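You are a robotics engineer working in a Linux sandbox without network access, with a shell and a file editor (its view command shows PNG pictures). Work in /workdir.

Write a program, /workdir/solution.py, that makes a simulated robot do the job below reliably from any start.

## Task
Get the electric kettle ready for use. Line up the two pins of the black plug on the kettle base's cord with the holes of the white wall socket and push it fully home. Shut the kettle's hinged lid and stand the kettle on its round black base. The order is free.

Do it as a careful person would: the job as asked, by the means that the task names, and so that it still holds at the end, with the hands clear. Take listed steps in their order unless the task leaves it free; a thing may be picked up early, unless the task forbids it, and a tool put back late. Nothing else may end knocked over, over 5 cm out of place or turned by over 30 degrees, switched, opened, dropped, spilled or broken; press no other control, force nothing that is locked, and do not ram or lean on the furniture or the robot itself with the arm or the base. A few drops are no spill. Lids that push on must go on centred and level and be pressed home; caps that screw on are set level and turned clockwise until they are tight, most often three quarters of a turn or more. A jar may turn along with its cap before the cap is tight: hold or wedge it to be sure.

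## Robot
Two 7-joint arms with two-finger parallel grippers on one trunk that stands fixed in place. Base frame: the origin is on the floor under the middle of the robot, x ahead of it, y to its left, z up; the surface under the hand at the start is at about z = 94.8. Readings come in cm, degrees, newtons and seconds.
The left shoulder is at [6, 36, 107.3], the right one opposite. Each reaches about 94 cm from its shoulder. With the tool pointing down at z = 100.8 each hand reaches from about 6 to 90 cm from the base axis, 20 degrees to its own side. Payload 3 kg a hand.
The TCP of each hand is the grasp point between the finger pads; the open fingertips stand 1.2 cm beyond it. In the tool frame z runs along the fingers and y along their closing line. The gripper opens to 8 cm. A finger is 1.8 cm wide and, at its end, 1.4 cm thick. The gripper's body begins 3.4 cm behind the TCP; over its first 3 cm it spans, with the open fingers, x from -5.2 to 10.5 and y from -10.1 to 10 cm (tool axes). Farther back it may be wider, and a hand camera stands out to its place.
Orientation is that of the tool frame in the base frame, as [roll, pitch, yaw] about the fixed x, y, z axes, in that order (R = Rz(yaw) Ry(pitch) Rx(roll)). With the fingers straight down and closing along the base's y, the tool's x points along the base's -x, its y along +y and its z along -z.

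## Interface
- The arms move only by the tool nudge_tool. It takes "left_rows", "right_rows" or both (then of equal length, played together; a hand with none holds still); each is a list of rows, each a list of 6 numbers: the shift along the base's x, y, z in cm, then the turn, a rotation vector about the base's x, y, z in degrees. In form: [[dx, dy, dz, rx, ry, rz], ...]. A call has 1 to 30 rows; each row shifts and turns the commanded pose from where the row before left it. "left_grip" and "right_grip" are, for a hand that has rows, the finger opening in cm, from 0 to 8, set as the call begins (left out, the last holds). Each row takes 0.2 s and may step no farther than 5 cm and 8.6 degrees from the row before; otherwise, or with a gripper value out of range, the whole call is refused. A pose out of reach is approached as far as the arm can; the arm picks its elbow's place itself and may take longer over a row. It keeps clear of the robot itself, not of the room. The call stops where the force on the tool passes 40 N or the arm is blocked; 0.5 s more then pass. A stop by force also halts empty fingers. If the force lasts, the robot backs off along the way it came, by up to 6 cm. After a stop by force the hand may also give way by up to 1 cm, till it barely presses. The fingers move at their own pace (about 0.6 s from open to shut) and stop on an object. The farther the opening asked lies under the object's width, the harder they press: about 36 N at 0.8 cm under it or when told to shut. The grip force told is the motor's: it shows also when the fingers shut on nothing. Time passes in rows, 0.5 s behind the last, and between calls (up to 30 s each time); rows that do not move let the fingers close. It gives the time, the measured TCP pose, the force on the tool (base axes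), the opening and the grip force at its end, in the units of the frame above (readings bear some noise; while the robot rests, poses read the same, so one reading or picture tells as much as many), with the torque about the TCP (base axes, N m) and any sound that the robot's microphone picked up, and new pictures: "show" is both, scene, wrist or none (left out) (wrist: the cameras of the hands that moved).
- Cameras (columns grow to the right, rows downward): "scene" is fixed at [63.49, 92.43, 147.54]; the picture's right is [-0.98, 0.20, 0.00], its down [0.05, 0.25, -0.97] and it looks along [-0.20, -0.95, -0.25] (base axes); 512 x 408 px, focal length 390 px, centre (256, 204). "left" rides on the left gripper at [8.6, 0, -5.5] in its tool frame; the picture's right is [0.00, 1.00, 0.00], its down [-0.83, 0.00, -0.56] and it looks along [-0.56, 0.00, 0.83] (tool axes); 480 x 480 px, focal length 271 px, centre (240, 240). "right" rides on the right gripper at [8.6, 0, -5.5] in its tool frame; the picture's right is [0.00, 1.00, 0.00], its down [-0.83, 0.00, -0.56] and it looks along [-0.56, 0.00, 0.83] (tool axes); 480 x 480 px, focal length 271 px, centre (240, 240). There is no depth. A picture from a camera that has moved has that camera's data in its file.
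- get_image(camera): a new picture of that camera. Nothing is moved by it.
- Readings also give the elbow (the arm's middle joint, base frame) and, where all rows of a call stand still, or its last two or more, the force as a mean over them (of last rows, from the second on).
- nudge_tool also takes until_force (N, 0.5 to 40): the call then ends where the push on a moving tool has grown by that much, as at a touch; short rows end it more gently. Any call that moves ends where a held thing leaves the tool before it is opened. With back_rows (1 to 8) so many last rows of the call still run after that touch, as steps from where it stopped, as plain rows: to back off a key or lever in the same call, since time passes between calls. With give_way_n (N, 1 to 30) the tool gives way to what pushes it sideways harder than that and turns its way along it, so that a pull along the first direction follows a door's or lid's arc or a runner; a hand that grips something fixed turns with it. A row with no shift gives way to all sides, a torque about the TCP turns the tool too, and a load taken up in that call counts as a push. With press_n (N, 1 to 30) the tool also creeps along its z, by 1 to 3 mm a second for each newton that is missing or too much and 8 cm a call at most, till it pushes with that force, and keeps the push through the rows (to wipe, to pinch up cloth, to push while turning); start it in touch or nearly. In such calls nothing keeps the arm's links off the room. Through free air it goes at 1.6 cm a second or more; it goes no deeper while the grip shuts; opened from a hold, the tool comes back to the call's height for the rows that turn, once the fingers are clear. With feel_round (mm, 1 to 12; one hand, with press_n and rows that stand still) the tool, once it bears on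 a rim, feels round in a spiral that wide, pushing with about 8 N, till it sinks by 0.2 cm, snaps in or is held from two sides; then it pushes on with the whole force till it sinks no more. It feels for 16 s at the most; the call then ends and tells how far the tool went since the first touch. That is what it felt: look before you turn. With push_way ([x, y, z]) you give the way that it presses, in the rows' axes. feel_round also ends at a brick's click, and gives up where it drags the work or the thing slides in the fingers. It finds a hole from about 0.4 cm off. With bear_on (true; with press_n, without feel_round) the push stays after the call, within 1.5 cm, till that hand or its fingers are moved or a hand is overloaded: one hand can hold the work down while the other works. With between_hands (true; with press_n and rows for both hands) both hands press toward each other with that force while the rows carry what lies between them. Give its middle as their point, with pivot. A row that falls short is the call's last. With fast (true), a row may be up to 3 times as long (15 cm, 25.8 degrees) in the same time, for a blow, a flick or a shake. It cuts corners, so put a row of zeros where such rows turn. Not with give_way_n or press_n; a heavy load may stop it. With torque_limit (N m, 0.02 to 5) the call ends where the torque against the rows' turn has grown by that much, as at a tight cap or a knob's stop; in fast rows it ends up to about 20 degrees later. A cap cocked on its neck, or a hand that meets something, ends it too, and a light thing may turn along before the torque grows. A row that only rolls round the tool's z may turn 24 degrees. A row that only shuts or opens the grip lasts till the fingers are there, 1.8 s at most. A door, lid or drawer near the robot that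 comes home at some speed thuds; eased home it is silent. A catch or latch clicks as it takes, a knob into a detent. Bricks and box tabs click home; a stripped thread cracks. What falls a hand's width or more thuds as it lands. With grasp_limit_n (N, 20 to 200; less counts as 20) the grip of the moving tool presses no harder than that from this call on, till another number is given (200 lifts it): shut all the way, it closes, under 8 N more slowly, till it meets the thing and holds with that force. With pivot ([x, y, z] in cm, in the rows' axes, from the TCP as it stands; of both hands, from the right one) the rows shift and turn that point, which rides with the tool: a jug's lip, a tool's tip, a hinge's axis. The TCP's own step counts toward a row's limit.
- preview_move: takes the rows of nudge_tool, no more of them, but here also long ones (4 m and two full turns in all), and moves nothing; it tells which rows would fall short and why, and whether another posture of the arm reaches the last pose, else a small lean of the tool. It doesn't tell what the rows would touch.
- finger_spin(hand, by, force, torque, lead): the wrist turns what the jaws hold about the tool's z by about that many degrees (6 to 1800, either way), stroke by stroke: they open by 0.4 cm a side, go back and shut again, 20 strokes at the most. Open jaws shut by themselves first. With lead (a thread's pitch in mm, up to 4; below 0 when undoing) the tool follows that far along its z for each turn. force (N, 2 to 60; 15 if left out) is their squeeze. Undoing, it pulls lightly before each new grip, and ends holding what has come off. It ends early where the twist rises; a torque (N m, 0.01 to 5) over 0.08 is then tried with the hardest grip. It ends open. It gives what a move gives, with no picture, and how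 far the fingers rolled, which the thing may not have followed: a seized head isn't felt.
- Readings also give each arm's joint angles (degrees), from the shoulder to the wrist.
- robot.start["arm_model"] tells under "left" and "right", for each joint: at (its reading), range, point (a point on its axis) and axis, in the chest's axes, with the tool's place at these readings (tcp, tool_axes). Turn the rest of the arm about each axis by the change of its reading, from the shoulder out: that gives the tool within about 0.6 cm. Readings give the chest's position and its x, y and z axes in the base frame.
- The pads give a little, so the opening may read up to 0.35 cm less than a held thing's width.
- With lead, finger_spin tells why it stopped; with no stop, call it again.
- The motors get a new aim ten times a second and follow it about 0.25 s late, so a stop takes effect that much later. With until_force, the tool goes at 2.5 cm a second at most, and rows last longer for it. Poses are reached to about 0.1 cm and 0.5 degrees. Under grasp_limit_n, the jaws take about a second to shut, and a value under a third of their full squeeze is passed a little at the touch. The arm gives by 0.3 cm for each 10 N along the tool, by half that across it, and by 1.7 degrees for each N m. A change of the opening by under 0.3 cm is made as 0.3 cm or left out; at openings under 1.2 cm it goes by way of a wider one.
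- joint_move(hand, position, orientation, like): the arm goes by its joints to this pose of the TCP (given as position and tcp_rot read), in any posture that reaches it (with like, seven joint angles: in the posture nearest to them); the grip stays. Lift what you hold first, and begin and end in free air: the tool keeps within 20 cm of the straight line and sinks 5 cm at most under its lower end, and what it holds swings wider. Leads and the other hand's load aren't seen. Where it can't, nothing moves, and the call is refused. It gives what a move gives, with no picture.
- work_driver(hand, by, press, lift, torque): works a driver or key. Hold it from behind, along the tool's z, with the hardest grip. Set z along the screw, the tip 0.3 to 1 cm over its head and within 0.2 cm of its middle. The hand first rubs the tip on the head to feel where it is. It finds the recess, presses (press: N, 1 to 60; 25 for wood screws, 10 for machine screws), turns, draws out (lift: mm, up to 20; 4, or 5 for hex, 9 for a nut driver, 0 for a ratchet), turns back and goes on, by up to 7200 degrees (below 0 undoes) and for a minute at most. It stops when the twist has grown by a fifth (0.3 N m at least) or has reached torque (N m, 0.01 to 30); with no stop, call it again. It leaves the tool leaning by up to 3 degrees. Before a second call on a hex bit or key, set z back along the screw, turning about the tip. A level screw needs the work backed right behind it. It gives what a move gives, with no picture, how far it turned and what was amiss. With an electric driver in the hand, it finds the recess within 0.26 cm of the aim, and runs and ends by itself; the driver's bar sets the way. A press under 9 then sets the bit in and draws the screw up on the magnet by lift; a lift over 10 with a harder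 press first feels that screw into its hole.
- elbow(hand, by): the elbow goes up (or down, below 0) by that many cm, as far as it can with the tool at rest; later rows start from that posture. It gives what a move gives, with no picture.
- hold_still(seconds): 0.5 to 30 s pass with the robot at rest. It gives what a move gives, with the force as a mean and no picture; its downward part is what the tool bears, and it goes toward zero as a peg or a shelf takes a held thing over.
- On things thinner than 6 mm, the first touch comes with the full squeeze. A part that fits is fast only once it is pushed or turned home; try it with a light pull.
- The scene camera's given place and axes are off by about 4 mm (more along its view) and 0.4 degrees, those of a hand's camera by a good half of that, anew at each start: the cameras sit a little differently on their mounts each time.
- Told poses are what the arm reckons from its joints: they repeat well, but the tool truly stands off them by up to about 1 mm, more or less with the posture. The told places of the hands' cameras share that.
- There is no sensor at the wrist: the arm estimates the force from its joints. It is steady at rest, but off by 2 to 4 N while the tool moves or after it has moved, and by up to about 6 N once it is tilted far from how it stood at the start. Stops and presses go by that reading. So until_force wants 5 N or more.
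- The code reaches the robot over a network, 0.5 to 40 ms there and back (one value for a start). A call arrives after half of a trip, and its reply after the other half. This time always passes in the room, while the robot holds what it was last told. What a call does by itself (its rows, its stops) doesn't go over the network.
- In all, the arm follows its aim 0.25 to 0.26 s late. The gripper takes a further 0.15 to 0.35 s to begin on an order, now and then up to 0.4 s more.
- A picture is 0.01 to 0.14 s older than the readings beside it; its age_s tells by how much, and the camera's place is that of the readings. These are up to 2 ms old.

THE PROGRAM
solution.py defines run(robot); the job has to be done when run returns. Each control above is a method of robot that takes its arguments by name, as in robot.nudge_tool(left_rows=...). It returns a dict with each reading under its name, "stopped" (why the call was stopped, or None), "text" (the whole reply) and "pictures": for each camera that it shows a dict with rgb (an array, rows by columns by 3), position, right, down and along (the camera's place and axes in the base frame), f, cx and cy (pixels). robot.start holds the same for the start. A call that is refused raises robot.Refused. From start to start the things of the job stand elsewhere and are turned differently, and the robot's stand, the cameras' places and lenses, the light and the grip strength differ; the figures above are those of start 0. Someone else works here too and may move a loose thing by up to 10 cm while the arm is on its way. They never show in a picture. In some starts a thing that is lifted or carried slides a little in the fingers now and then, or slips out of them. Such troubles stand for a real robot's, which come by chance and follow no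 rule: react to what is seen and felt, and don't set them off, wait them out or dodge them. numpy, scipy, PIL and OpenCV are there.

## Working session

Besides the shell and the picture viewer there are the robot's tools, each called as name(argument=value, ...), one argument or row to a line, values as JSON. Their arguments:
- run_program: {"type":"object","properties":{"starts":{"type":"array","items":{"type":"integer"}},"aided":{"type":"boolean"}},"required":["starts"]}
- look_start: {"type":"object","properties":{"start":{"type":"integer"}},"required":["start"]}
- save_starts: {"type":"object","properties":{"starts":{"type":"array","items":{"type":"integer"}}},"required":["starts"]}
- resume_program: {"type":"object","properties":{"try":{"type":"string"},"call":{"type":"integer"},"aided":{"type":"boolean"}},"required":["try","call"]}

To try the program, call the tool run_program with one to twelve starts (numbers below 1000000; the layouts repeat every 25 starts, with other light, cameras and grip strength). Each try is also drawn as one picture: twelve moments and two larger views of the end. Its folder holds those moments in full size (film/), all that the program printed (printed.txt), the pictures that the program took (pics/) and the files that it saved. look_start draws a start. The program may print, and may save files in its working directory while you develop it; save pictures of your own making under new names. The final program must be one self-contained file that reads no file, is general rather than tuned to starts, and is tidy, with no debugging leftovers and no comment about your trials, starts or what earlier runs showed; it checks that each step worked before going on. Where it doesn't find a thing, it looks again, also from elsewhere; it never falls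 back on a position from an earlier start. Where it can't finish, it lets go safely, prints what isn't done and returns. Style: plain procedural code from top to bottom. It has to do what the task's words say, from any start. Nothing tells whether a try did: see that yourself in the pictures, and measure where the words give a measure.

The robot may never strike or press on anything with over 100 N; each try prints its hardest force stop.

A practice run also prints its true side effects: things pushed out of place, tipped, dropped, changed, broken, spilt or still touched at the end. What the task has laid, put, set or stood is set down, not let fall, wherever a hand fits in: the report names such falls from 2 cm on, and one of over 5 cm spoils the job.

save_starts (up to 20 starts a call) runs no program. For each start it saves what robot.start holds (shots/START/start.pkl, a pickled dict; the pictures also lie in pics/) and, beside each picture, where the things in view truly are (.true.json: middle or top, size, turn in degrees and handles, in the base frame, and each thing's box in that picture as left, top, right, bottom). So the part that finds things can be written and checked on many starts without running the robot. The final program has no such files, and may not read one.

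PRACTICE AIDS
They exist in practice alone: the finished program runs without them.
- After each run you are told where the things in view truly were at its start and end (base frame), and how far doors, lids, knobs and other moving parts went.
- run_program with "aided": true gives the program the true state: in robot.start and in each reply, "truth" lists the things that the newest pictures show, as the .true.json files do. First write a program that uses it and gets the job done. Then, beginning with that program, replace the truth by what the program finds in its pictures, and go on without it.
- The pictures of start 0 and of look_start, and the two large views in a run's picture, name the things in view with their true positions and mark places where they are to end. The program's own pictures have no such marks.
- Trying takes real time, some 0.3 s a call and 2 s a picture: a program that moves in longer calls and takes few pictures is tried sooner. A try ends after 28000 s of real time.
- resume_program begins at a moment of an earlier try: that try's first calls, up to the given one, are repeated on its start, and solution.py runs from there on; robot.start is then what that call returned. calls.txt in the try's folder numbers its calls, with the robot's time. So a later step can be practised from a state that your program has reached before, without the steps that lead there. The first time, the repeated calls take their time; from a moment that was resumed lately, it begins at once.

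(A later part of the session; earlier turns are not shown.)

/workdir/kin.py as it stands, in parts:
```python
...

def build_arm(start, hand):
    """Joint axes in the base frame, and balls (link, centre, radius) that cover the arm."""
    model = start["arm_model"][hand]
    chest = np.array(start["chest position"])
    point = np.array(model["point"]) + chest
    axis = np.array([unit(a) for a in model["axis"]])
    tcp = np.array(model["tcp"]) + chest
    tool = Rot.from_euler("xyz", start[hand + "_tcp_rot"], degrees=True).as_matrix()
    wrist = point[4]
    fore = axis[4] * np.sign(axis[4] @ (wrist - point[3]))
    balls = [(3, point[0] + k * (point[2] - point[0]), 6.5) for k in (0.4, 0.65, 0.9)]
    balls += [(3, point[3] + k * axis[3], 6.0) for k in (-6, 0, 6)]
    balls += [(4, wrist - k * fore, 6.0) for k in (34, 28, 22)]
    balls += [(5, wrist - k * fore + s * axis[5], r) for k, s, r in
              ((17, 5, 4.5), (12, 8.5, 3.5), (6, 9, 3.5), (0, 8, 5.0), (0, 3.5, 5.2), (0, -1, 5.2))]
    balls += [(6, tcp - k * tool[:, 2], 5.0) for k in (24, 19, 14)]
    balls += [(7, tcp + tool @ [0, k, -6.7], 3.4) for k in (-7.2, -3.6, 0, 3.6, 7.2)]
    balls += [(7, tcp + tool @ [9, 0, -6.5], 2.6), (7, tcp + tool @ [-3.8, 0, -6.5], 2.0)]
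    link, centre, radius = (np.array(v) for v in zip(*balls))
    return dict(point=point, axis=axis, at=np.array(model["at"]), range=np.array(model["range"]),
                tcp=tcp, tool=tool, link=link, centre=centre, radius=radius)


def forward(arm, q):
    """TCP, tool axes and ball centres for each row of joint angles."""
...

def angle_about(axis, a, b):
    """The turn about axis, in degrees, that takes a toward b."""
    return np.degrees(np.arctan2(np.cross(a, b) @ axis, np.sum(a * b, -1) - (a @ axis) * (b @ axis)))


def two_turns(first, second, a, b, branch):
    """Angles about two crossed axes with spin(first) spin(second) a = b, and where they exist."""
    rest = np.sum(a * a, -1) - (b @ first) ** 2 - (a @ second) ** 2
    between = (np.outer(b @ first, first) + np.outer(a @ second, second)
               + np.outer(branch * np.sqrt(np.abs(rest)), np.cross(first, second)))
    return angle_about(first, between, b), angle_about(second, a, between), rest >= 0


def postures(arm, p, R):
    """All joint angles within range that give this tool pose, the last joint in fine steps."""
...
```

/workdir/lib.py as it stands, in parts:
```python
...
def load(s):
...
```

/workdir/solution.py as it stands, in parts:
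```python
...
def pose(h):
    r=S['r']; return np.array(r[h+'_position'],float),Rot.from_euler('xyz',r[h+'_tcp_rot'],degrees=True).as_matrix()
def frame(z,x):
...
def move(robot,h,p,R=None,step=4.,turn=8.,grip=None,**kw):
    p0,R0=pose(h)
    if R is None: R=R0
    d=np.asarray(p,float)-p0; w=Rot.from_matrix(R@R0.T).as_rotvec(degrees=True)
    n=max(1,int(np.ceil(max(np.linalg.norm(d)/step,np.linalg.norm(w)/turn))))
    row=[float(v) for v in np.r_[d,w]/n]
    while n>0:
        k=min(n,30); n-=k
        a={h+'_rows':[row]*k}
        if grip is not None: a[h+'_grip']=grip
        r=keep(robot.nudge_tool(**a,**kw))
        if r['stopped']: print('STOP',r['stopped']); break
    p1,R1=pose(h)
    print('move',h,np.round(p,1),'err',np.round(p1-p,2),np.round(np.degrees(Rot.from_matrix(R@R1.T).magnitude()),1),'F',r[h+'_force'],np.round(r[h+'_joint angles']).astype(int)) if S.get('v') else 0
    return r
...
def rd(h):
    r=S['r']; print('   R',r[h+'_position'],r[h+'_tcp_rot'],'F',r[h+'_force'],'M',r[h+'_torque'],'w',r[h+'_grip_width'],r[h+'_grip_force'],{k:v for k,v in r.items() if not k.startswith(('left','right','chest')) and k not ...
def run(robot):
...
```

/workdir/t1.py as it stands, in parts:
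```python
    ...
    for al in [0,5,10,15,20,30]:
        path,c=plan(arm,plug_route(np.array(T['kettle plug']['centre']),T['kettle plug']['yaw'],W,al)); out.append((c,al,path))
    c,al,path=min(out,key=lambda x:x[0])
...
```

```bash
cd /workdir; mkdir -p src; cat > src/a_head.py <<'E'
"""Get the electric kettle ready: shut its lid, plug in its base, stand it on the base.

Lengths are in cm, angles in degrees, forces in N; places are in the robot's base frame.
A pose is a pair (position, rotation matrix).
"""
import cv2
import numpy as np
from numpy.linalg import norm
from scipy import ndimage
from scipy.optimize import least_squares
from scipy.spatial.distance import cdist
from scipy.spatial.transform import Rotation as Rot

X, Y, Z = np.eye(3)
COUNTER = 94.8
HANDS = ("right", "left")

ARMS = {}
KNOWN = {"reading": None, "kettle": None, "socket": None, "base": None, "sounds": ""}


class Trouble(Exception):
    """A step has not worked."""


# ---------------------------------------------------------------- geometry

def unit(v):
    v = np.asarray(v, float)
    return v / norm(v, axis=-1, keepdims=True)


def spin(axis, degrees):
    """Rotation matrices about one axis, for one angle or many."""
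    return Rot.from_rotvec(np.multiply.outer(degrees, axis), degrees=True).as_matrix()


def apply(R, v):
    return (R @ np.asarray(v)[..., None])[..., 0]


def heading(azimuth, elevation=0.0):
    a, e = np.broadcast_arrays(np.radians(azimuth), np.radians(elevation))
    return np.stack([np.cos(a) * np.cos(e), np.sin(a) * np.cos(e), np.sin(e)], -1)


def azimuth_of(v):
    return np.degrees(np.arctan2(v[1], v[0]))


def wrap(degrees):
    return (degrees + 180) % 360 - 180


def frame(z, x):
    """Axes with this z, and with x as near to the given one as can be."""
    z = unit(z)
    x = unit(x - z * (x @ z))
    return np.stack([x, np.cross(z, x), z], 1)


def turn_between(R0, R1):
    return Rot.from_matrix(R1 @ R0.T).as_rotvec(degrees=True)


def angle_about(axis, a, b):
    """The turn about axis that takes a toward b."""
    return np.degrees(np.arctan2(np.cross(a, b) @ axis, np.sum(a * b, -1) - (a @ axis) * (b @ axis)))


def between(start, end, shift=5.0, turn=15.0):
    """Evenly spaced poses after start, up to and with end."""
    way, twist = end[0] - start[0], turn_between(start[1], end[1])
    count = int(max(norm(way) / shift, norm(twist) / turn)) + 1
    return [(start[0] + k * way, spin(twist, k) @ start[1]) for k in np.arange(1, count + 1) / count]


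E
python3 - <<'E'
s=open('kin.py').read()
s="# ---------------------------------------------------------------- arm model and planning\n\n"+s[s.index('def build_arm'):]
i=s.index('def angle_about'); j=s.index('def two_turns'); s=s[:i]+s[j:]
s=s.replace("between = (np.outer(b @ first, first) + np.outer(a @ second, second)\n               +","middle = (np.outer(b @ first, first) + np.outer(a @ second, second)\n              +").replace("first, between, b","first, middle, b").replace("a, between)","a, middle)")
s=s.replace("    link, centre","    balls += [(7, tcp + tool @ [0, k, -0.5], 1.7) for k in (-4, 0, 4)]\n    link, centre")
s+='''

def joints(hand):
    return np.array(KNOWN["reading"][hand + "_joint angles"])


def clearance(hand, q, at_kettle=False):
    """Least room between the arm and the counter, the wall, the kettle and the rest of the robot."""
    arm = ARMS[hand]
    balls = forward(arm, q)[2]
    near_tool = arm["link"] >= 6
    gap = balls[..., 2] - COUNTER - np.where(near_tool, 0, 3)
    gap[:, -3:] += 3
    if KNOWN["socket"] is not None:
        gap = np.minimum(gap, KNOWN["socket"][0] + 4 * near_tool - balls[..., 0])
    if KNOWN["kettle"] is not None:
        kettle = KNOWN["kettle"]
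        for out, radius, height in ((0, 8, 32 if kettle["open"] else 23), (11, 3, 19.5)):
            top = kettle["at"] + out * heading(kettle["yaw"]) + height * Z
            side, up = norm((balls - top)[..., :2], axis=-1) - radius, balls[..., 2] - top[2]
            apart = np.where((side > 0) & (up > 0), np.hypot(side, up), np.maximum(side, up))
            gap = np.minimum(gap, apart + 50 * (at_kettle & (arm["link"] == 7)))
    other = HANDS[hand == "right"]
    others = np.vstack([forward(ARMS[other], joints(other))[2][0], ARMS[other]["point"][0]])
    apart = cdist(balls.reshape(-1, 3), others) - np.append(ARMS[other]["radius"], 12)
    gap = np.minimum(gap, apart.min(1).reshape(gap.shape) - 2)
    own = np.minimum(norm(balls - arm["point"][0], axis=-1) - 10, balls[..., 0])
    gap = np.minimum(gap, own + 50 * (arm["link"] < 5))
    return (gap - arm["radius"]).min(1)


def strain(hand, q, at_kettle=False):
    """How poor each posture is: near to things, to a joint's limit or to full stretch."""
    low, high = ARMS[hand]["range"].T
    gap = clearance(hand, q, at_kettle)
    return (2 * np.maximum(0, 5 - gap) ** 2 + 2000 * np.maximum(0, -gap)
            + 0.1 * np.sum(np.maximum(0, 14 - np.minimum(q - low, high - q)) ** 2, 1)
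            + 0.15 * np.maximum(0, 42 - q[:, 3]) ** 2 + 0.01 * np.maximum(0, np.abs(q[:, 2]) - 60) ** 2)


def plan(hand, poses, from_here=False, at_kettle=False):
    """The cost and the postures of the best way through the poses; the cost is infinite if there is none."""
    before, cost, steps = joints(hand)[None], np.zeros(1), []
    for p, R in poses:
        q = postures(ARMS[hand], p, R)
        if not len(q):
            return np.inf, None
        change = cdist(q, before, "sqeuclidean")
        total = cost + (change / 100 + np.maximum(0, change - 50 ** 2) if steps or from_here else change / 2000)
        steps.append((q, total.argmin(1)))
        before, cost = q, total.min(1) + strain(hand, q, at_kettle)
    best, path = cost.argmin(), []
    for q, came_from in reversed(steps):
        path.append(q[best])
        best = came_from[best]
    return (cost.min(), path[::-1]) if cost.min() < 1200 else (np.inf, None)


def free_way(hand, goal):
    """Postures that lead through free air to the goal, by a detour if need be."""
    start = joints(hand)
    low, high = ARMS[hand]["range"].T
    spread = np.linspace(0, 50, 500)[:, None] * np.random.default_rng(0).normal(size=(500, 7))
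    vias = np.clip((start + goal) / 2 + spread, low + 8, high - 8)
    k = np.linspace(0, 1, 12)[:, None, None]
    ways = np.concatenate([start + k * (vias - start), vias + k * (goal - vias)])
    gap = clearance(hand, ways.reshape(-1, 7)).reshape(ways.shape[:2])
    tcp = forward(ARMS[hand], ways.reshape(-1, 7))[0].reshape(*gap.shape, 3)
    gap = np.minimum(gap, tcp[..., 2] - COUNTER - 6)
    wanted = np.minimum(4, np.minimum(gap[0] + 0.2 * norm(tcp - tcp[0], axis=-1),
                                      gap[-1] + 0.2 * norm(tcp - tcp[-1], axis=-1)))
    lack = np.maximum(0, wanted - gap - 0.3).max(0)
    best = np.argmin(norm(vias - start, axis=1) + norm(goal - vias, axis=1) + 100 * lack)
    if gap[:, best].min() < min(1, gap[0, 0], gap[-1, 0]) - 0.7:
        raise Trouble("the %s arm has no free way" % hand)
    way = []
    for a, b in ((start, vias[best]), (vias[best], goal)) if best else ((start, goal),):
        way += list(np.linspace(a, b, int(np.max(np.abs(b - a) / [35, 35, 35, 45, 60, 60, 100])) + 2)[1:])
    return way


# ---------------------------------------------------------------- moving

def note(reply):
    KNOWN["reading"] = reply
    KNOWN["sounds"] += str(reply.get("heard") or "")
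    return reply


def reading(hand, name):
    return np.array(KNOWN["reading"][hand + "_" + name], float)


def tool_pose(hand):
    return reading(hand, "position"), Rot.from_euler("xyz", reading(hand, "tcp_rot"), degrees=True).as_matrix()


def nudge(robot, hand, rows, grip=None, **options):
    options[hand + "_rows"] = np.asarray(rows, float).tolist()
    if grip is not None:
        options[hand + "_grip"] = float(grip)
    return note(robot.nudge_tool(**options))


def rest(robot, hand, rows=2, **options):
    return nudge(robot, hand, np.zeros((rows, 6)), **options)


def glide(robot, hand, p, R=None, step=1.5, **options):
    """Move the tool along a straight line; gives why it was stopped, or None."""
    p0, R0 = tool_pose(hand)
    move = np.append(p - p0, np.zeros(3) if R is None else turn_between(R0, R))
    count = int(max(norm(move[:3]) / step, norm(move[3:]) / 5)) + 1
    for done in range(0, count, 30):
        stopped = nudge(robot, hand, [move / count] * min(30, count - done), **options)["stopped"]
        if stopped:
            return stopped
    return None


def take_posture(robot, hand, q):
    p, R, _ = forward(ARMS[hand], q)
    orientation = Rot.from_matrix(R[0]).as_euler("xyz", degrees=True)
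    reply = note(robot.joint_move(hand=hand, position=p[0].tolist(), orientation=orientation.tolist(),
                                  like=q.tolist()))
    if reply["stopped"]:
        raise Trouble(reply["stopped"])


def travel(robot, hand, goal):
    for q in free_way(hand, goal):
        take_posture(robot, hand, q)


def follow(robot, hand, poses, at_kettle=False):
    """Lead the tool from where it is through the poses."""
    path = plan(hand, poses, True, at_kettle)[1]
    if path is None:
        raise Trouble("the %s arm cannot follow the way" % hand)
    for q in path:
        take_posture(robot, hand, q)


def park(robot, hand):
    """Hold the hand high up on its own side."""
    shoulder = ARMS[hand]["point"][0]
    outward = heading(35 * np.sign(shoulder[1]))
    place = shoulder + 42 * outward + 32 * Z
    path = plan(hand, [(place, frame(-Z, -outward))])[1]
    if path and norm(tool_pose(hand)[0] - place) > 2:
        travel(robot, hand, path[0])


'''
open('src/b_arm.py','w').write(s)
E
cat > src/c_look.py <<'E'
# ---------------------------------------------------------------- pictures

CAMERA_PLACE = np.array([8.6, 0, -5.5])
CAMERA_AXES = frame(np.array([-0.561, 0, 0.828]), Y)


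def snap(robot, hand):
    """A picture from the hand's camera, once the arm has come to rest."""
    return prepare(rest(robot, hand, show="wrist")["pictures"][hand], hand)


def look(robot, hand, target, distance, directions):
    """Pictures of the target from those directions (azimuth, elevation) that the hand can reach."""
    views = []
    for azimuth, elevation in directions:
        back = heading(azimuth, elevation)
        options = []
        for roll in range(0, 360, 30):
            R = spin(back, roll) @ frame(-back, heading(azimuth + 90)) @ CAMERA_AXES.T
            p = target + distance * back - R @ CAMERA_PLACE
            if p[2] > COUNTER + 9:
                options.append(plan(hand, [(p, R)]))
        cost, path = min(options, key=lambda option: option[0], default=(np.inf, None))
        if cost < 70 and clearance(hand, path[0])[0] > 3:
            travel(robot, hand, path[0])
            views.append(snap(robot, hand))
    return views


E
cat > src/d_truth.py <<'E'
def prepare(p,hand): return p
def T(name,key='centre'): return TRUTH[name+key]
def true_kettle():
    k=T('kettle'); at=np.array(k['centre'])-3.15*heading(k['yaw']); at[2]=k['foot_top_z'][0]
    KNOWN['kettle']=dict(at=at,yaw=k['yaw'],open=T('kettle lid')['now']>10,tilt=k['tilt']); return KNOWN['kettle']
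def find_kettle(robot):
    k=true_kettle()
    v=look(robot,'left',k['at']+14*Z,38,[(30,55),(95,50)]); park(robot,'left')
    v+=look(robot,'right',k['at']+14*Z,38,[(-30,55),(-100,50),(-100,85)])
    print('kettle views',len(v))
    return true_kettle()
def kettle_again(robot,hand):
    snap(robot,hand); return true_kettle()
def survey(robot):
    v=look(robot,'right',np.array([82,-16,COUNTER+3]),40,[(160,42),(185,55),(215,42)])
    KNOWN['socket']=np.array(T('wall socket')['centre'])-1.1*X
    KNOWN['base']=np.array(T('kettle base','top')['top'])
    print('survey views',len(v))
def find_base(robot):
    v=look(robot,'right',np.array(T('kettle base','top')['top']),27,[(165,45),(225,50),(195,75)])
    print('base views',len(v))
    KNOWN['base']=np.array(T('kettle base','top')['top']); return KNOWN['base']
def true_plug():
    t=T('kettle plug'); return np.array(t['centre'])+.95*Z,spin(Z,t['yaw'])
def find_plug(robot):
    v=look(robot,'right',true_plug()[0],19,[(130,50),(185,42),(245,50),(190,88)])
    print('plug views',len(v))
    return true_plug()
def plug_again(robot,plug):
    snap(robot,'right'); return true_plug()
def plug_in_hand(robot,held):
    snap(robot,'right'); t=T('kettle plug'); p,R=tool_pose('right')
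    ez=(R@held[1])[:,2]
    return R.T@(np.array(t['centre'])+.95*ez-p),held[1]
def kettle_seated(robot):
    v=look(robot,'right',KNOWN['base']+8*Z,34,[(165,30),(200,55),(235,32)])
    k=true_kettle(); off=k['at']-T('kettle base','top')['top']; print('seat',off,k['tilt'],len(v))
    return norm(off)<.8 and k['tilt']<2
E
cat > src/e_job.py <<'E'
# ---------------------------------------------------------------- the lid

def cheapest(options, at_kettle=False):
    """Of options (hand, poses, ...), the one that an arm follows best, and its first posture."""
    plans = [plan(option[0], option[1], at_kettle=at_kettle) for option in options]
    best = min(range(len(plans)), key=lambda i: plans[i][0], default=None)
    if best is None or plans[best][1] is None:
        return None, None
    return options[best], plans[best][1][0]


def on_kettle(kettle, out, up):
    """The point that lies so far from the kettle's axis toward its handle, and so far over its foot."""
    return kettle["at"] + out * heading(kettle["yaw"]) + up * Z


def come_to_kettle(robot, options, grip):
    """Bring a hand to the first pose of the best option, and make sure that the kettle is still there."""
    option, posture = cheapest(options, at_kettle=True)
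    if option is None:
        raise Trouble("the kettle is out of reach")
    hand, before = option[0], KNOWN["kettle"]
    rest(robot, hand, 1, grip=grip)
    travel(robot, hand, posture)
    now = kettle_again(robot, hand)
    if norm(on_kettle(now, 8, 0) - on_kettle(before, 8, 0)) > 0.8:
        raise Trouble("the kettle has been moved")
    return option


def shut_lid(robot):
    """Tip the lid over with the fingertips; press on its knob unless the catch is heard."""
    kettle = find_kettle(robot)
    KNOWN["sounds"] = ""
    rolls = [frame(-Z, heading(a)) for a in range(0, 360, 30)]
    if kettle["open"]:
        stroke = [on_kettle(kettle, *spot) for spot in ((11, 37), (11, 30.5), (6.5, 30.5), (0, 29.5), (0, 37))]
        rolls = [frame(-Z, heading(kettle["yaw"] + a)) for a in (0, 90, -90)]
        hand, poses = come_to_kettle(robot, [("right", [(p, R) for p in stroke]) for R in rolls], 0)
        for p, R in poses[1:-1]:
            if glide(robot, hand, p, R, step=0.5, until_force=12):
                break
        glide(robot, hand, tool_pose(hand)[0] + 7 * Z)
    if "click" not in KNOWN["sounds"]:
        print("no click")


# ---------------------------------------------------------------- the plug

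SEATED = frame(-X, -Y)


def plug_grasp(lean):
    """The tool's pose in the plug's frame: pads on its sides, the hand leaning away from the cord."""
    return (0.3 + 0.012 * lean) * Z, spin(X, -lean) @ frame(-Z, Y)


def compose(a, b):
    return a[0] + a[1] @ b[0], a[1] @ b[1]


def invert(a):
    return -a[1].T @ a[0], a[1].T


def way_to_socket(plug, long_way, pitch):
    """Poses of the plug from the counter to just before the socket."""
    socket = KNOWN["socket"]
    start = plug[0] + [-0.7, 0, 2]
    turn = wrap(-90 - azimuth_of(plug[1][:, 0]))
    turn -= 360 * np.sign(turn) * long_way
    slant = turn_between(spin(Z, -90 - turn), plug[1])
    middle = socket + [-15, 2, -1.5]
    poses = []
    for k in np.linspace(0, 1, max(4, int(abs(turn) / 20), int(norm(middle - start) / 4)) + 2):
        R = spin(Y, -pitch * k) @ spin(Z, turn * k) @ spin(slant, 1 - k) @ spin(Z, -90 - turn)
        poses.append((start + k * (middle - start), R))
    return poses + between(poses[-1], (socket - 6 * X, SEATED), turn=9), turn


def plug_options(plug):
    options = []
    for lean in (0, 4, 8, 12, 16, 22, 30):
        for long_way in (False, True):
            grasp = plug_grasp(lean)
            at_plug = compose(plug, grasp)
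            way, turn = way_to_socket(plug, long_way, 25 + lean)
            if -80 < turn < 300:
                poses = [(at_plug[0] + [-1.2, 0, 3.5], at_plug[1]), at_plug]
                poses += [compose(pose, grasp) for pose in way + [(KNOWN["socket"] - 0.8 * X, SEATED)]]
                options.append(("right", poses, lean, turn))
    return options


def plug_in(robot):
    hand = "right"
    rest(robot, hand, 1, grip=7)
    survey(robot)
    plug = find_plug(robot)
    option, posture = cheapest(plug_options(plug))
    if option is None:
        raise Trouble("the plug is out of reach")
    _, poses, lean, turn = option
    print("lean", lean, "turn", turn)
    travel(robot, hand, posture)
    if norm(plug_again(robot, plug)[0] - plug[0]) > 0.5:
        raise Trouble("the plug has been moved")
    glide(robot, hand, *poses[1], step=0.5, until_force=10)
    rest(robot, hand, 1, grip=0)
    if abs(reading(hand, "grip_width") - 3.55) > 0.2:
        raise Trouble("the plug is not between the fingers")
    snap(robot, hand)
    follow(robot, hand, poses[2:-1])
    held = invert(plug_grasp(lean))
    for gap in (4.5, 3.5):
        held = plug_in_hand(robot, held)
        glide(robot, hand, *compose((KNOWN["socket"] - gap * X, SEATED), invert(held)), step=0.5)
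    snap(robot, hand)
    KNOWN["sounds"] = ""
    glide(robot, hand, tool_pose(hand)[0] + 2 * X, step=0.2, until_force=12)
    for _ in range(14):
        nudge(robot, hand, [[0.15, 0, 0, 0, 0, 0]] * 2 + [[0] * 6] * 2)
        if "snap" in KNOWN["sounds"] or reading(hand, "force")[0] < -31:
            break
    print("pushed", KNOWN["sounds"], reading(hand, "force"))
    nudge(robot, hand, [[-0.25, 0, 0, 0, 0, 0]] * 2)
    rest(robot, hand, 1, grip=7)
    p, R = tool_pose(hand)
    glide(robot, hand, p - 6 * X + Z)
    snap(robot, hand)


# ---------------------------------------------------------------- the kettle

def handle_grasp(kettle, lean, out, up):
    a = heading(kettle["yaw"])
    return on_kettle(kettle, out, up), frame(-heading(kettle["yaw"], 90 - lean), a - Z)


def kettle_stations(stations, spacing=5.0):
    """Kettle places spaced finely between stations (foot, yaw)."""
    places = [dict(at=stations[0][0], yaw=stations[0][1])]
    for (a, yaw_a), (b, yaw_b) in zip(stations, stations[1:]):
        count = int(max(norm(b - a) / spacing, abs(yaw_b - yaw_a) / 15)) + 1
        places += [dict(at=a + k * (b - a), yaw=yaw_a + k * (yaw_b - yaw_a)) for k in np.arange(1, count + 1) / count]
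    return places


def carry_options(kettle):
    base, at = KNOWN["base"], kettle["at"]
    yaw = wrap(kettle["yaw"] + 90) - 90
    lane, high = KNOWN["socket"][1], base[2] + 2.2
    options = []
    for lane_yaw in (-70, -100):
        stations = [(at, yaw), (at + 2.5 * Z, yaw),
                    (np.array([max(at[0], 34), lane, COUNTER + 2.5]), lane_yaw),
                    (np.array([base[0] - 24, lane, COUNTER + 2.5]), -120),
                    (np.array([base[0] - 18, lane, high]), -135),
                    (np.array([base[0] - 4, lane, high]), -170),
                    (base + 2.2 * Z, -170), (base, -170)]
        poses = [handle_grasp(place, 45, 8.1, 17.1) for place in kettle_stations(stations)]
        options.append(("right", [(poses[0][0] - 8 * poses[0][1][:, 2] + 2 * Z, poses[0][1])] + poses))
    return options


def turn_kettle(robot, kettle):
    """Slide the kettle round on the counter till its handle faces the right arm."""
    at, yaw = kettle["at"], kettle["yaw"]
    spot = np.array([np.clip(at[0], 29, 33), np.clip(at[1], -5, 12), at[2]])
    options = []
    for end in (-75, 285):
        for roll in (0, 180):
            places = kettle_stations([(at, yaw), (spot + 0.2 * Z, yaw), (spot + 0.2 * Z, end)])
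            poses = [compose(handle_grasp(place, 0, 9, 18), (np.zeros(3), spin(Z, roll))) for place in places]
            if roll == 0:
                options.append(("right", [(poses[0][0] + 10 * Z, poses[0][1])] + poses))
    hand, poses = come_to_kettle(robot, options, 6)
    glide(robot, hand, *poses[1], step=0.5, until_force=10)
    rest(robot, hand, 1, grip=0)
    if abs(reading(hand, "grip_width") - 2.4) > 0.3:
        raise Trouble("the handle is not between the fingers")
    follow(robot, hand, poses[2:], at_kettle=True)
    glide(robot, hand, tool_pose(hand)[0] - 0.2 * Z)
    rest(robot, hand, 1, grip=6)
    glide(robot, hand, tool_pose(hand)[0] + 10 * Z)
    kettle_again(robot, hand)


def stand_kettle(robot):
    find_base(robot)
    kettle = find_kettle(robot)
    KNOWN["kettle"] = None
    option = cheapest(carry_options(kettle))[0]
    KNOWN["kettle"] = kettle
    if option is None:
        turn_kettle(robot, kettle)
        kettle = find_kettle(robot)
    KNOWN["kettle"] = None
    option, posture = cheapest(carry_options(kettle))
    KNOWN["kettle"] = kettle
    hand, poses = option
    rest(robot, hand, 1, grip=6)
    travel(robot, hand, posture)
    if norm(kettle_again(robot, hand)["at"] - kettle["at"]) > 0.8:
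        raise Trouble("the kettle has been moved")
    glide(robot, hand, *poses[1], step=0.5, until_force=10)
    rest(robot, hand, 1, grip=0)
    if abs(reading(hand, "grip_width") - 2.4) > 0.3:
        raise Trouble("the handle is not between the fingers")
    KNOWN["kettle"] = None
    snap(robot, hand)
    glide(robot, hand, *poses[2], step=0.5)
    snap(robot, hand)
    follow(robot, hand, poses[3:-1])
    snap(robot, hand)
    glide(robot, hand, *poses[-1], step=0.3, until_force=18)
    rest(robot, hand, 1, grip=6)
    p, R = tool_pose(hand)
    glide(robot, hand, p - 9 * R[:, 2])
    kettle_again(robot, hand)
    if not kettle_seated(robot):
        print("the kettle does not sit on its base")


def run(robot):
    note(robot.start)
    for hand in HANDS:
        ARMS[hand] = build_arm(robot.start, hand)
    for step in (shut_lid, plug_in, stand_kettle):
        for _ in range(2):
            try:
                step(robot)
                break
            except (Trouble, robot.Refused) as trouble:
                print("TROUBLE", step.__name__, trouble)
                snap(robot, "right")
                rest(robot, "right", 1, grip=7)
                p, R = tool_pose("right")
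                glide(robot, "right", p - 8 * R[:, 2])
                snap(robot, "right")
E
cat > src/z_debug.py <<'E'


# ---- development harness (not part of the final program)
import pickle, traceback, inspect
TRUTH = {}
_run = run
class Spy:
    def __init__(s, robot):
        s.r = robot; s.start = robot.start; s.Refused = robot.Refused; s.n = 0; s.shots = []; s.log = open('log.txt', 'w')
        s.seen(robot.start, 'start', {})
    def seen(s, r, name, kw):
        st = [f.function for f in inspect.stack(0)[2:]]
        st = [f for f in st[:st.index('run')] if f not in ('nudge', 'rest', 'call')][::-1] if 'run' in st else []
        tr = r.get('truth') or []
        for t in tr: TRUTH[t['name'] + ('top' if 'top' in t else 'centre')] = t
        if 'clock' in r: s.last = {k: v for k, v in r.items() if k not in ('pictures', 'text', 'truth')}
        for c, p in (r.get('pictures') or {}).items():
            q = {k: v for k, v in p.items() if k != 'rgb'}
            q.update(png=cv2.imencode('.png', p['rgb'])[1], cam=c, n=s.n, stack=st, truth=dict(TRUTH), fresh=[t['name'] for t in tr], reading=s.last)
            s.shots.append(q)
        h = kw.get('hand') or ('left' if 'left_rows' in kw else 'right')
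        if 'clock' in r:
            extra = ' '.join('%s%s/%s/%s' % (t['name'][-4:], t['centre'], t['yaw'], t['tilt']) for t in tr if t['name'] in ('kettle', 'kettle plug'))
            print(s.n, r['clock'], '>'.join(st), h[0], r[h + '_position'], np.round(r[h + '_joint angles']).astype(int).tolist(), 'F', r[h + '_force'], 'M', r[h + '_torque'], 'w', r[h + '_grip_width'], r.get('heard') or '', (r['stopped'] or '')[:90], extra, file=s.log, flush=True)
    def __getattr__(s, name):
        def call(**kw):
            s.n += 1
            r = getattr(s.r, name)(**kw); s.seen(r, name, kw); return r
        return call
def run(robot):
    np.set_printoptions(precision=2, suppress=True)
    spy = Spy(robot)
    global print
    import builtins
    def print(*a, **k):
        if 'file' not in k: builtins.print('##', spy.n, *a, file=spy.log, flush=True)
        if 'file' in k or LOUD: builtins.print(*a, **k)
    try:
        MAIN(spy)
    except Exception:
        print(traceback.format_exc()); builtins.print('CRASH')
    finally:
        pickle.dump(spy.shots, open('shots.pkl', 'wb'))
MAIN = _run
LOUD = False
E
cat src/a_head.py src/b_arm.py src/c_look.py src/d_truth.py src/e_job.py src/z_debug.py > solution.py
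cat > fake.py <<'E'
"""kinematic stand-in for the robot, to try the planning offline"""
import sys,time,os
from lib import *
import solution as M
from solution import *
class Fake:
    class Refused(Exception): pass
    def __init__(s,n):
        d,T=load(n); s.T=T; s.q={h:np.array(d[h+'_joint angles']) for h in HANDS}; s.arm={h:build_arm(d,h) for h in HANDS}; s.w={h:8 for h in HANDS}; s.d=d; s.held=None
        s.start=dict(d,truth=list(T.values()))
    def rep(s,show=None):
        r=dict(stopped=None,clock=0,heard='click snap')
        for h in HANDS:
            p,R,_=forward(s.arm[h],s.q[h]); r.update({h+'_position':p[0].round(2).tolist(),h+'_tcp_rot':Rot.from_matrix(R[0]).as_euler('xyz',degrees=True),h+'_joint angles':s.q[h],h+'_force':[0,0,0],h+'_torque':[0,0,0],h+'_grip_width':s.w[h]})
            if h=='right' and s.held:
                yaw=azimuth_of(R[0][:,1])+90; k=s.T['kettle']; c=p[0]-(s.held-3.15)*heading(yaw); k.update(yaw=yaw,centre=[c[0],c[1],104.6])
        if show: r['pictures']={show:s.d['pictures'][show]}; r['truth']=list(s.T.values())
        return r
    def joint_move(s,hand,position,orientation,like): s.q[hand]=np.array(like); return s.rep()
    def nudge_tool(s,show=None,**k):
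        h='left' if 'left_rows' in k else 'right'
        for row in k[h+'_rows']:
            if not any(row): continue
            p,R,_=forward(s.arm[h],s.q[h]); Q=postures(s.arm[h],p[0]+row[:3],spin(np.array(row[3:]),1)@R[0])
            if len(Q): s.q[h]=Q[norm(Q-s.q[h],axis=1).argmin()]
        if h+'_grip' in k:
            g=k[h+'_grip']; p,R,_=forward(s.arm[h],s.q[h]); z=p[0][2]; s.held=None
            if g==0:
                if z<102: g=3.55
                elif z<116: g=2.4; s.held=8.1 if R[0][2,2]>-.9 else 9
                else: s.T['kettle lid']['now']=0
            s.w[h]=g
        return s.rep(show and h)
for n in map(int,sys.argv[1:]):
    KNOWN.update(kettle=None,socket=None,base=None); t=time.time(); f=Fake(n); os.chdir('/tmp'); M.run(f); os.chdir('/workdir')
    L=open('/tmp/log.txt').read()
    print(n,round(time.time()-t),'s',L.count('\n'),'turn' if 'turn_kettle' in L else 'direct',' | '.join(l.split(' ',2)[2].replace(' views','') for l in L.split('\n') if l.startswith('##')), L[L.index('Traceback'):] if 'Traceback' in L else '')
E
python3 fake.py 0 1 2 3 4 5 6 7 8 9 10 11 12 13 14 15 16 17 18 19 20 22 23 24
```

```text
0 14 s 151 direct kettle 5 | TROUBLE shut_lid the kettle is out of reach | kettle 5 | TROUBLE shut_lid the kettle is out of reach | survey 3 | plug 4 | lean 8 turn -14.0 | pushed click snapclick snap [0. 0. 0.] | base 3 | kettle 5 | TROUBLE stand_kettle the kettle is out of reach | base 3 | kettle 5 | TROUBLE stand_kettle the kettle is out of reach 
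1 14 s 183 turn kettle 5 | survey 3 | plug 4 | lean 8 turn -27.0 | pushed click snapclick snap [0. 0. 0.] | base 3 | kettle 5 | kettle 5 | seat [ 0.02  0.03 -1.7 ] 0 3 | the kettle does not sit on its base 
2 14 s 189 turn kettle 5 | survey 3 | plug 4 | lean 22 turn 241.0 | pushed click snapclick snap [0. 0. 0.] | base 3 | kettle 5 | kettle 5 | seat [ 0.01 -0.02 -1.7 ] 0 3 | the kettle does not sit on its base 
3 12 s 143 direct kettle 5 | survey 3 | plug 4 | lean 8 turn -22.0 | pushed click snapclick snap [0. 0. 0.] | base 3 | kettle 5 | seat [ 0.01  0.01 -1.7 ] 0 3 | the kettle does not sit on its base 
4 14 s 147 direct kettle 5 | survey 3 | plug 4 | lean 8 turn -72.0 | pushed click snapclick snap [0. 0. 0.] | base 3 | kettle 5 | seat [ 0.02 -0.01 -1.7 ] 0 3 | the kettle does not sit on its base 
5 13 s 149 direct kettle 5 | no click | survey 3 | plug 4 | lean 0 turn 257.0 | pushed click snapclick snap [0. 0. 0.] | base 3 | kettle 5 | seat [ 0.04  0.01 -1.8 ] 1 3 | the kettle does not sit on its base 
6 15 s 182 turn kettle 5 | survey 3 | plug 4 | lean 8 turn 180.0 | pushed click snapclick snap [0. 0. 0.] | base 3 | kettle 5 | kettle 5 | seat [ 0.02  0.03 -1.7 ] 0 3 | the kettle does not sit on its base 
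7 15 s 179 turn kettle 5 | survey 3 | plug 4 | lean 12 turn 190.0 | pushed click snapclick snap [0. 0. 0.] | base 3 | kettle 4 | kettle 5 | seat [ 0.03  0.02 -1.7 ] 0 3 | the kettle does not sit on its base 
8 15 s 177 turn kettle 5 | survey 3 | plug 4 | lean 8 turn 13.0 | pushed click snapclick snap [0. 0. 0.] | base 3 | kettle 5 | kettle 5 | seat [ 0.03 -0.01 -1.7 ] 0 3 | the kettle does not sit on its base 
9 15 s 181 turn kettle 5 | no click | survey 3 | plug 4 | lean 8 turn -47.0 | pushed click snapclick snap [0. 0. 0.] | base 3 | kettle 5 | kettle 5 | seat [-0.02 -0.02 -1.7 ] 0 3 | the kettle does not sit on its base 
10 16 s 175 turn kettle 5 | survey 3 | plug 4 | lean 30 turn 127.0 | pushed click snapclick snap [0. 0. 0.] | base 3 | kettle 5 | kettle 5 | seat [ 0.01  0.05 -1.7 ] 0 3 | the kettle does not sit on its base 
11 12 s 143 direct kettle 5 | survey 3 | plug 4 | lean 8 turn -57.0 | pushed click snapclick snap [0. 0. 0.] | base 3 | kettle 5 | seat [ 0.04  0.01 -1.7 ] 0 3 | the kettle does not sit on its base 
12 11 s 146 direct kettle 5 | survey 3 | plug 4 | lean 16 turn 81.0 | pushed click snapclick snap [0. 0. 0.] | base 3 | kettle 5 | seat [ 0.01  0.06 -1.7 ] 0 3 | the kettle does not sit on its base 
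13 16 s 146 direct kettle 5 | survey 3 | plug 4 | lean 8 turn 150.0 | pushed click snapclick snap [0. 0. 0.] | base 3 | kettle 5 | seat [-0.05  0.   -1.7 ] 0 3 | the kettle does not sit on its base 
14 17 s 139 direct kettle 5 | survey 3 | plug 4 | TROUBLE plug_in the plug is out of reach | survey 3 | plug 4 | TROUBLE plug_in the plug is out of reach | base 3 | kettle 5 | seat [-0.   -0.03 -1.7 ] 0 3 | the kettle does not sit on its base 
15 15 s 178 turn kettle 5 | survey 3 | plug 4 | lean 8 turn -4.0 | pushed click snapclick snap [0. 0. 0.] | base 3 | kettle 5 | kettle 5 | seat [ 0.   -0.03 -1.7 ] 0 3 | the kettle does not sit on its base 
16 11 s 150 direct kettle 5 | survey 3 | plug 4 | lean 8 turn 183.0 | pushed click snapclick snap [0. 0. 0.] | base 3 | kettle 5 | seat [ 0.02 -0.06 -1.7 ] 0 3 | the kettle does not sit on its base 
17 11 s 168 turn kettle 5 | survey 3 | plug 4 | lean 8 turn 96.0 | pushed click snapclick snap [0. 0. 0.] | base 3 | kettle 3 | kettle 5 | seat [-0.02  0.01 -1.7 ] 0 3 | the kettle does not sit on its base 
18 11 s 147 direct kettle 5 | survey 3 | plug 4 | lean 16 turn 81.0 | pushed click snapclick snap [0. 0. 0.] | base 3 | kettle 5 | seat [-0.   -0.01 -1.7 ] 0 3 | the kettle does not sit on its base 
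19 16 s 194 turn kettle 5 | survey 3 | plug 4 | lean 22 turn 227.0 | pushed click snapclick snap [0. 0. 0.] | base 3 | kettle 5 | kettle 5 | seat [-0.03  0.03 -1.7 ] 0 3 | the kettle does not sit on its base 
20 16 s 186 turn kettle 5 | survey 3 | plug 4 | lean 16 turn 258.0 | pushed click snapclick snap [0. 0. 0.] | base 3 | kettle 5 | kettle 5 | seat [ 0.01 -0.02 -1.7 ] 0 3 | the kettle does not sit on its base 
22 14 s 169 turn kettle 5 | survey 3 | plug 4 | lean 0 turn 18.0 | pushed click snapclick snap [0. 0. 0.] | base 3 | kettle 4 | kettle 5 | seat [ 0.02 -0.02 -1.7 ] 0 3 | the kettle does not sit on its base 
23 9 s 142 direct kettle 5 | survey 3 | plug 4 | lean 16 turn 89.0 | pushed click snapclick snap [0. 0. 0.] | base 3 | kettle 5 | seat [ 0.01 -0.01 -1.7 ] 0 3 | the kettle does not sit on its base 
24 13 s 194 turn kettle 5 | survey 3 | plug 4 | lean 8 turn -71.0 | pushed click snapclick snap [0. 0. 0.] | base 3 | kettle 5 | kettle 5 | seat [ 0.01  0.02 -1.7 ] 0 3 | the kettle does not sit on its base /workdir/solution.py:481: UserWarning: Gimbal lock detected. Setting third angle to zero since it is not possible to uniquely determine all angles.
  follow(robot, hand, poses[2:-1])
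/workdir/solution.py:636: UserWarning: Gimbal lock detected. Setting third angle to zero since it is not possible to uniquely determine all angles.
  r = getattr(s.r, name)(**kw); s.seen(r, name, kw); return r
```

```bash
cd /workdir; python3 - <<'E'
s=open('src/e_job.py').read()
s=s.replace('[("right", [(p, R) for p in stroke]) for R in rolls]','[(h, [(p, R) for p in stroke]) for R in rolls for h in HANDS]')
s=s.replace('''        for roll in (0, 180):
            places = kettle_stations([(at, yaw), (spot + 0.2 * Z, yaw), (spot + 0.2 * Z, end)])
            poses = [compose(handle_grasp(place, 0, 9, 18), (np.zeros(3), spin(Z, roll))) for place in places]
            if roll == 0:
                options.append(("right", [(poses[0][0] + 10 * Z, poses[0][1])] + poses))
''','''        places = kettle_stations([(at, yaw), (spot + 0.2 * Z, yaw), (spot + 0.2 * Z, end)])
        poses = [handle_grasp(place, 0, 9, 18) for place in places]
        options += [(hand, [(poses[0][0] + 10 * Z, poses[0][1])] + poses) for hand in HANDS]
''')
s=s.replace('''    rest(robot, hand, 1, grip=7)
    survey''','''    rest(robot, hand, 1, grip=7)
    park(robot, "left")
    survey''')
open('src/e_job.py','w').write(s)
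E
cat src/a_head.py src/b_arm.py src/c_look.py src/d_truth.py src/e_job.py src/z_debug.py > solution.py
python3 fake.py 0 2>/dev/null; python3 - <<'E'
from lib import *
from solution import *
d,T=load(14); note(d)
for h in HANDS: ARMS[h]=build_arm(d,h)
KNOWN['socket']=np.array([94.1,-26.5,103.6]); plug=(np.array([80.3,-23.8,97.85]),spin(Z,-63))
for lean in range(-2,12):
    g=plug_grasp(lean); a=compose(plug,g)
    print(lean,len(postures(ARMS['right'],a[0]+[-1.2,0,3.5],a[1])),len(postures(ARMS['right'],*a)),[len(postures(ARMS['right'],*compose(p,g))) for p in way_to_socket(plug,False,25+lean)[0]+[(KNOWN["socket"] - 0.8 * X, SEATED)]])
E
```

```text
0 14 s 151 direct kettle 5 | TROUBLE shut_lid the kettle is out of reach | kettle 5 | TROUBLE shut_lid the kettle is out of reach | survey 3 | plug 4 | lean 8 turn -14.0 | pushed click snapclick snap [0. 0. 0.] | base 3 | kettle 5 | TROUBLE stand_kettle the kettle is out of reach | base 3 | kettle 5 | TROUBLE stand_kettle the kettle is out of reach 
-2 37 33 [33, 46, 56, 67, 77, 86, 91, 99, 175, 401, 329, 163, 0, 0, 50]
-1 34 34 [34, 44, 54, 67, 77, 86, 91, 99, 162, 405, 337, 173, 0, 0, 0]
0 34 31 [34, 44, 54, 63, 77, 86, 91, 100, 151, 410, 340, 180, 0, 0, 0]
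1 36 31 [32, 44, 54, 64, 77, 86, 92, 96, 138, 341, 350, 184, 23, 0, 0]
2 32 29 [31, 44, 54, 64, 78, 86, 92, 97, 127, 312, 359, 189, 56, 0, 0]
3 34 29 [30, 42, 54, 64, 78, 86, 91, 103, 204, 395, 298, 116, 0, 0]
4 30 27 [30, 42, 54, 64, 78, 86, 91, 98, 190, 393, 311, 134, 0, 0]
5 31 27 [30, 42, 56, 64, 78, 86, 91, 99, 176, 401, 320, 150, 0, 0]
6 27 24 [28, 44, 52, 64, 74, 86, 91, 99, 162, 404, 330, 162, 0, 0]
7 27 24 [25, 40, 52, 64, 74, 86, 91, 100, 150, 407, 339, 174, 0, 28]
8 24 22 [24, 40, 52, 66, 74, 86, 92, 96, 136, 351, 348, 181, 0, 68]
9 22 21 [23, 42, 53, 66, 74, 86, 92, 97, 119, 311, 357, 187, 30, 182]
10 25 21 [22, 38, 52, 66, 74, 86, 92, 99, 113, 282, 367, 235, 70, 236]
11 23 19 [22, 39, 54, 67, 74, 86, 92, 99, 110, 266, 375, 271, 104, 276]
```

run_program(
  starts=[1,24,2,13],
  aided=true,
)

```text
start 1: the program ran to its end; ended at 311 s after 206 calls; force stops 0; side effects: none; picture: runs/009_start1/film.png
truly, at the start (base frame, cm): kettle plug middle [75.2, -21.3, 96.9], turned -63.0 degrees; wall socket middle [95.2, -21.5, 103.6], turned -90.0 degrees; kettle lid middle [33.6, 15.2, 120.4], turned to 81.8 degrees (shut 0.0, open 82.0); kettle middle [32.5, 13.3, 104.6], turned 58.0 degrees; kettle base top [83.8, -5.9, 96.5], turned -169.0 degrees; kettle switch middle [42.0, 10.3, 97.0], turned to 0.0 degrees (shut 0.0, open 14.0); breaded croquette middle [55.7, 13.0, 96.2]; side plate middle [56.5, 30.0, 95.8], turned -90.0 degrees
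truly, at the end (base frame, cm): kettle plug middle [93.8, -21.5, 103.6], turned -90.0 degrees; wall socket middle [95.2, -21.5, 103.6], turned -90.0 degrees; kettle lid middle [85.2, -3.7, 116.3], turned to -0.0 degrees (shut 0.0, open 82.0); kettle middle [82.4, -4.2, 106.2], turned -169.0 degrees; kettle base top [86.0, -3.5, 96.5], turned -141.0 degrees; kitchen scale middle [80.0, -35.0, 95.7], turned -90.0 degrees; kettle base cord middle [88.0, -18.8, 96.3]; dish cloth middle [58.2, -27.2, 94.9], its own corners [[47.8, -16.4, 95.1], [47.2, -37.0, 94.9], [68.1, -37.7, 94.9], [68.6, -17.0, 94.9]], 100% lying open; teacup middle [102.0, -27.0, 113.1], turned -40.0 degrees; kettle base middle [86.0, -3.5, 95.9], turned -141.0 degrees; teacup middle [102.0, -14.5, 113.1], turned -50.0 degrees; breaded croquette middle [56.5, -3.0, 96.2]; kettle switch middle [78.3, 4.9, 98.6], turned to 0.0 degrees (shut 0.0, open 14.0); breaded croquette middle [57.4, 2.4, 96.2]; teacup middle [102.0, -2.0, 113.1], turned -60.0 degrees; steel pan middle [56.5, 5.0, 96.8], turned -90.0 degrees
truly, parts that move: kettle lid turns from 0 (shut) to 82 (open) degrees: 81.8 at the start, -0 to 81.8 on the way, -0 at the end; kettle switch turns from 0 (shut) to 14 (open) degrees: 0 at the start, 0 to 0 on the way, 0 at the end; kitchen scale tare button slides from 0 (shut) to 2 (open) mm: -0 at the start, -0 to -0 on the way, -0 at the end

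start 24: the program ran to its end; ended at 354 s after 226 calls; force stops 0; side effects: none; picture: runs/009_start24/film.png
truly, at the start (base frame, cm): kettle plug middle [68.3, -0.6, 96.9], turned -19.0 degrees; wall socket middle [95.2, -21.5, 103.6], turned -90.0 degrees; kettle lid middle [31.0, -2.4, 120.4], turned to 81.8 degrees (shut 0.0, open 82.0); kettle middle [32.1, -4.3, 104.6], turned 119.0 degrees; kettle base top [83.7, -4.8, 96.5], turned 94.0 degrees; kettle switch middle [39.4, 2.5, 97.0], turned to 0.0 degrees (shut 0.0, open 14.0); dish cloth middle [58.2, -27.2, 94.9], its own corners [[47.8, -16.4, 95.1], [47.2, -37.0, 94.9], [68.1, -37.7, 94.9], [68.6, -17.0, 94.9]], 100% lying open; breaded croquette middle [55.7, 13.0, 96.2]; breaded croquette middle [56.6, 7.6, 96.2]; steel pan middle [56.5, 5.0, 96.8], turned -90.0 degrees; breaded croquette middle [57.4, 2.4, 96.2]
truly, at the end (base frame, cm): kettle plug middle [68.8, -1.6, 96.7], turned -19.0 degrees; wall socket middle [95.2, -21.5, 103.6], turned -90.0 degrees; kettle lid middle [32.2, -5.5, 114.7], turned to -0.0 degrees (shut 0.0, open 82.0); kettle middle [33.0, -8.2, 104.6], turned -72.0 degrees; kettle base top [83.6, -4.9, 96.5], turned 96.0 degrees; dish cloth middle [58.2, -27.2, 94.9], its own corners [[47.8, -16.4, 95.1], [47.2, -37.0, 94.9], [68.1, -37.7, 94.9], [68.6, -17.0, 94.9]], 100% lying open; kitchen scale middle [80.0, -35.0, 95.7], turned -90.0 degrees; kettle base cord middle [71.4, -2.7, 95.9]; breaded croquette middle [57.7, -4.1, 96.2]; kettle base middle [83.6, -4.9, 95.9], turned 96.0 degrees; teacup middle [102.0, -27.0, 113.1], turned -40.0 degrees; teacup middle [102.0, -14.5, 113.1], turned -50.0 degrees; breaded croquette middle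 [59.0, 1.2, 96.2]; steel pan middle [58.4, 3.8, 96.8], turned -95.0 degrees; breaded croquette middle [58.7, 6.5, 96.2]; teacup middle [102.0, -2.0, 113.1], turned -60.0 degrees
truly, parts that move: kettle lid turns from 0 (shut) to 82 (open) degrees: 81.8 at the start, -0 to 81.8 on the way, -0 at the end; kettle switch turns from 0 (shut) to 14 (open) degrees: 0 at the start, 0 to 0 on the way, 0 at the end; kitchen scale tare button slides from 0 (shut) to 2 (open) mm: -0 at the start, -0 to -0 on the way, -0 at the end; light switch rocker turns from -7 (shut) to 7 (open) degrees: 7 at the start, 7 to 7 on the way, 7 at the end; soap pump slides from 0 (shut) to 14 (open) mm: -0 at the start, -0 to -0 on the way, -0 at the end

start 2: the program ran to its end; ended at 281 s after 189 calls; force stops 0; side effects: none; picture: runs/009_start2/film.png
truly, at the start (base frame, cm): kettle plug middle [77.5, -27.9, 96.9], turned 29.0 degrees; wall socket middle [100.2, -26.5, 103.6], turned -90.0 degrees; kettle lid middle [33.6, 11.0, 120.4], turned to 81.8 degrees (shut 0.0, open 82.0); kettle middle [34.9, 9.2, 104.6], turned 123.0 degrees; kettle base top [89.9, -13.6, 96.5], turned -169.0 degrees
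truly, at the end (base frame, cm): kettle plug middle [98.8, -26.5, 103.6], turned -90.0 degrees; wall socket middle [100.2, -26.5, 103.6], turned -90.0 degrees; kettle lid middle [90.6, -11.1, 116.3], turned to -0.0 degrees (shut 0.0, open 82.0); kettle middle [87.9, -11.6, 106.2], turned -170.0 degrees; kettle base top [91.0, -11.0, 96.5], turned -153.0 degrees; kitchen scale middle [85.0, -40.0, 95.7], turned -90.0 degrees; kettle base cord middle [92.1, -24.1, 96.8]; dish cloth middle [63.2, -32.2, 94.9], its own corners [[52.8, -21.4, 95.1], [52.2, -42.0, 94.9], [73.1, -42.7, 94.9], [73.6, -22.0, 94.9]], 100% lying open; teacup middle [107.0, -32.0, 113.1], turned -40.0 degrees; teacup middle [107.0, -19.5, 113.1], turned -50.0 degrees; kettle base middle [91.0, -11.0, 95.9], turned -153.0 degrees; kettle switch middle [83.8, -2.5, 98.6], turned to 0.0 degrees (shut 0.0, open 14.0); light switch rocker middle [98.3, -52.0, 134.3], turned to 7.0 degrees (shut -7.0, open 7.0); breaded croquette middle [61.5, -8.0, 96.2]; teacup middle [107.0, -7.0, 113.1], turned -60.0 degrees; breaded croquette middle [62.4, -2.6, 96.2]
truly, parts that move: kettle lid turns from 0 (shut) to 82 (open) degrees: 81.8 at the start, -0 to 81.8 on the way, -0 at the end; kettle switch turns from 0 (shut) to 14 (open) degrees: 0 at the start, 0 to 0 on the way, 0 at the end; kitchen scale tare button slides from 0 (shut) to 2 (open) mm: -0 at the start, -0 to -0 on the way, -0 at the end; light switch rocker turns from -7 (shut) to 7 (open) degrees: 7 at the start, 7 to 7 on the way, 7 at the end

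start 13: the program ran to its end; ended at 207 s after 138 calls; force stops 1, the hardest at 40 N; side effects: none; picture: runs/009_start13/film.png
truly, at the start (base frame, cm): kettle plug middle [63.2, -12.7, 96.9], turned 120.0 degrees; wall socket middle [95.2, -21.5, 103.6], turned -90.0 degrees; kettle lid middle [32.6, 9.5, 120.4], turned to 81.8 degrees (shut 0.0, open 82.0); kettle middle [30.5, 10.2, 104.6], turned -20.0 degrees; kettle base top [84.7, -7.4, 96.5], turned 146.0 degrees; breaded croquette middle [55.7, 13.0, 96.2]; breaded croquette middle [56.6, 7.7, 96.2]; steel pan middle [56.5, 5.0, 96.8], turned -90.0 degrees; breaded croquette middle [57.4, 2.4, 96.2]; side plate middle [56.5, 30.0, 95.8], turned -90.0 degrees; breaded croquette middle [56.5, -3.0, 96.2]
truly, at the end (base frame, cm): kettle plug middle [93.8, -21.5, 103.6], turned -90.0 degrees; wall socket middle [95.2, -21.5, 103.6], turned -90.0 degrees; kettle lid middle [85.5, -8.2, 116.3], turned to -0.0 degrees (shut 0.0, open 82.0); kettle middle [82.7, -8.7, 106.2], turned -170.0 degrees; kitchen scale middle [80.0, -35.0, 95.7], turned -90.0 degrees; kettle base cord middle [88.7, -20.1, 97.3]; dish cloth middle [58.2, -27.2, 94.9], its own corners [[47.8, -16.3, 95.1], [47.2, -37.0, 94.9], [68.1, -37.7, 94.9], [68.6, -17.0, 94.9]], 100% lying open; teacup middle [102.0, -27.0, 113.1], turned -40.0 degrees; kettle base middle [86.0, -8.1, 95.9], turned -145.0 degrees; teacup middle [102.0, -14.5, 113.1], turned -50.0 degrees; kettle switch middle [78.7, 0.4, 98.6], turned to 0.0 degrees (shut 0.0, open 14.0); light switch rocker middle [93.4, -47.0, 134.3], turned to 7.0 degrees (shut -7.0, open 7.0); breaded croquette middle [56.9, -3.7, 96.2]; teacup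 middle [102.0, -2.0, 113.1], turned -60.0 degrees; breaded croquette middle [57.7, 1.7, 96.2]; tumbler middle [113.0, -20.0, 114.6], turned -90.0 degrees
truly, parts that move: kettle lid turns from 0 (shut) to 82 (open) degrees: 81.8 at the start, -0 to 81.8 on the way, -0 at the end; kettle switch turns from 0 (shut) to 14 (open) degrees: 0 at the start, 0 to 0 on the way, 0 at the end; kitchen scale tare button slides from 0 (shut) to 2 (open) mm: -0 at the start, -0 to -0 on the way, -0 at the end; light switch rocker turns from -7 (shut) to 7 (open) degrees: 7 at the start, 7 to 7 on the way, 7 at the end
```

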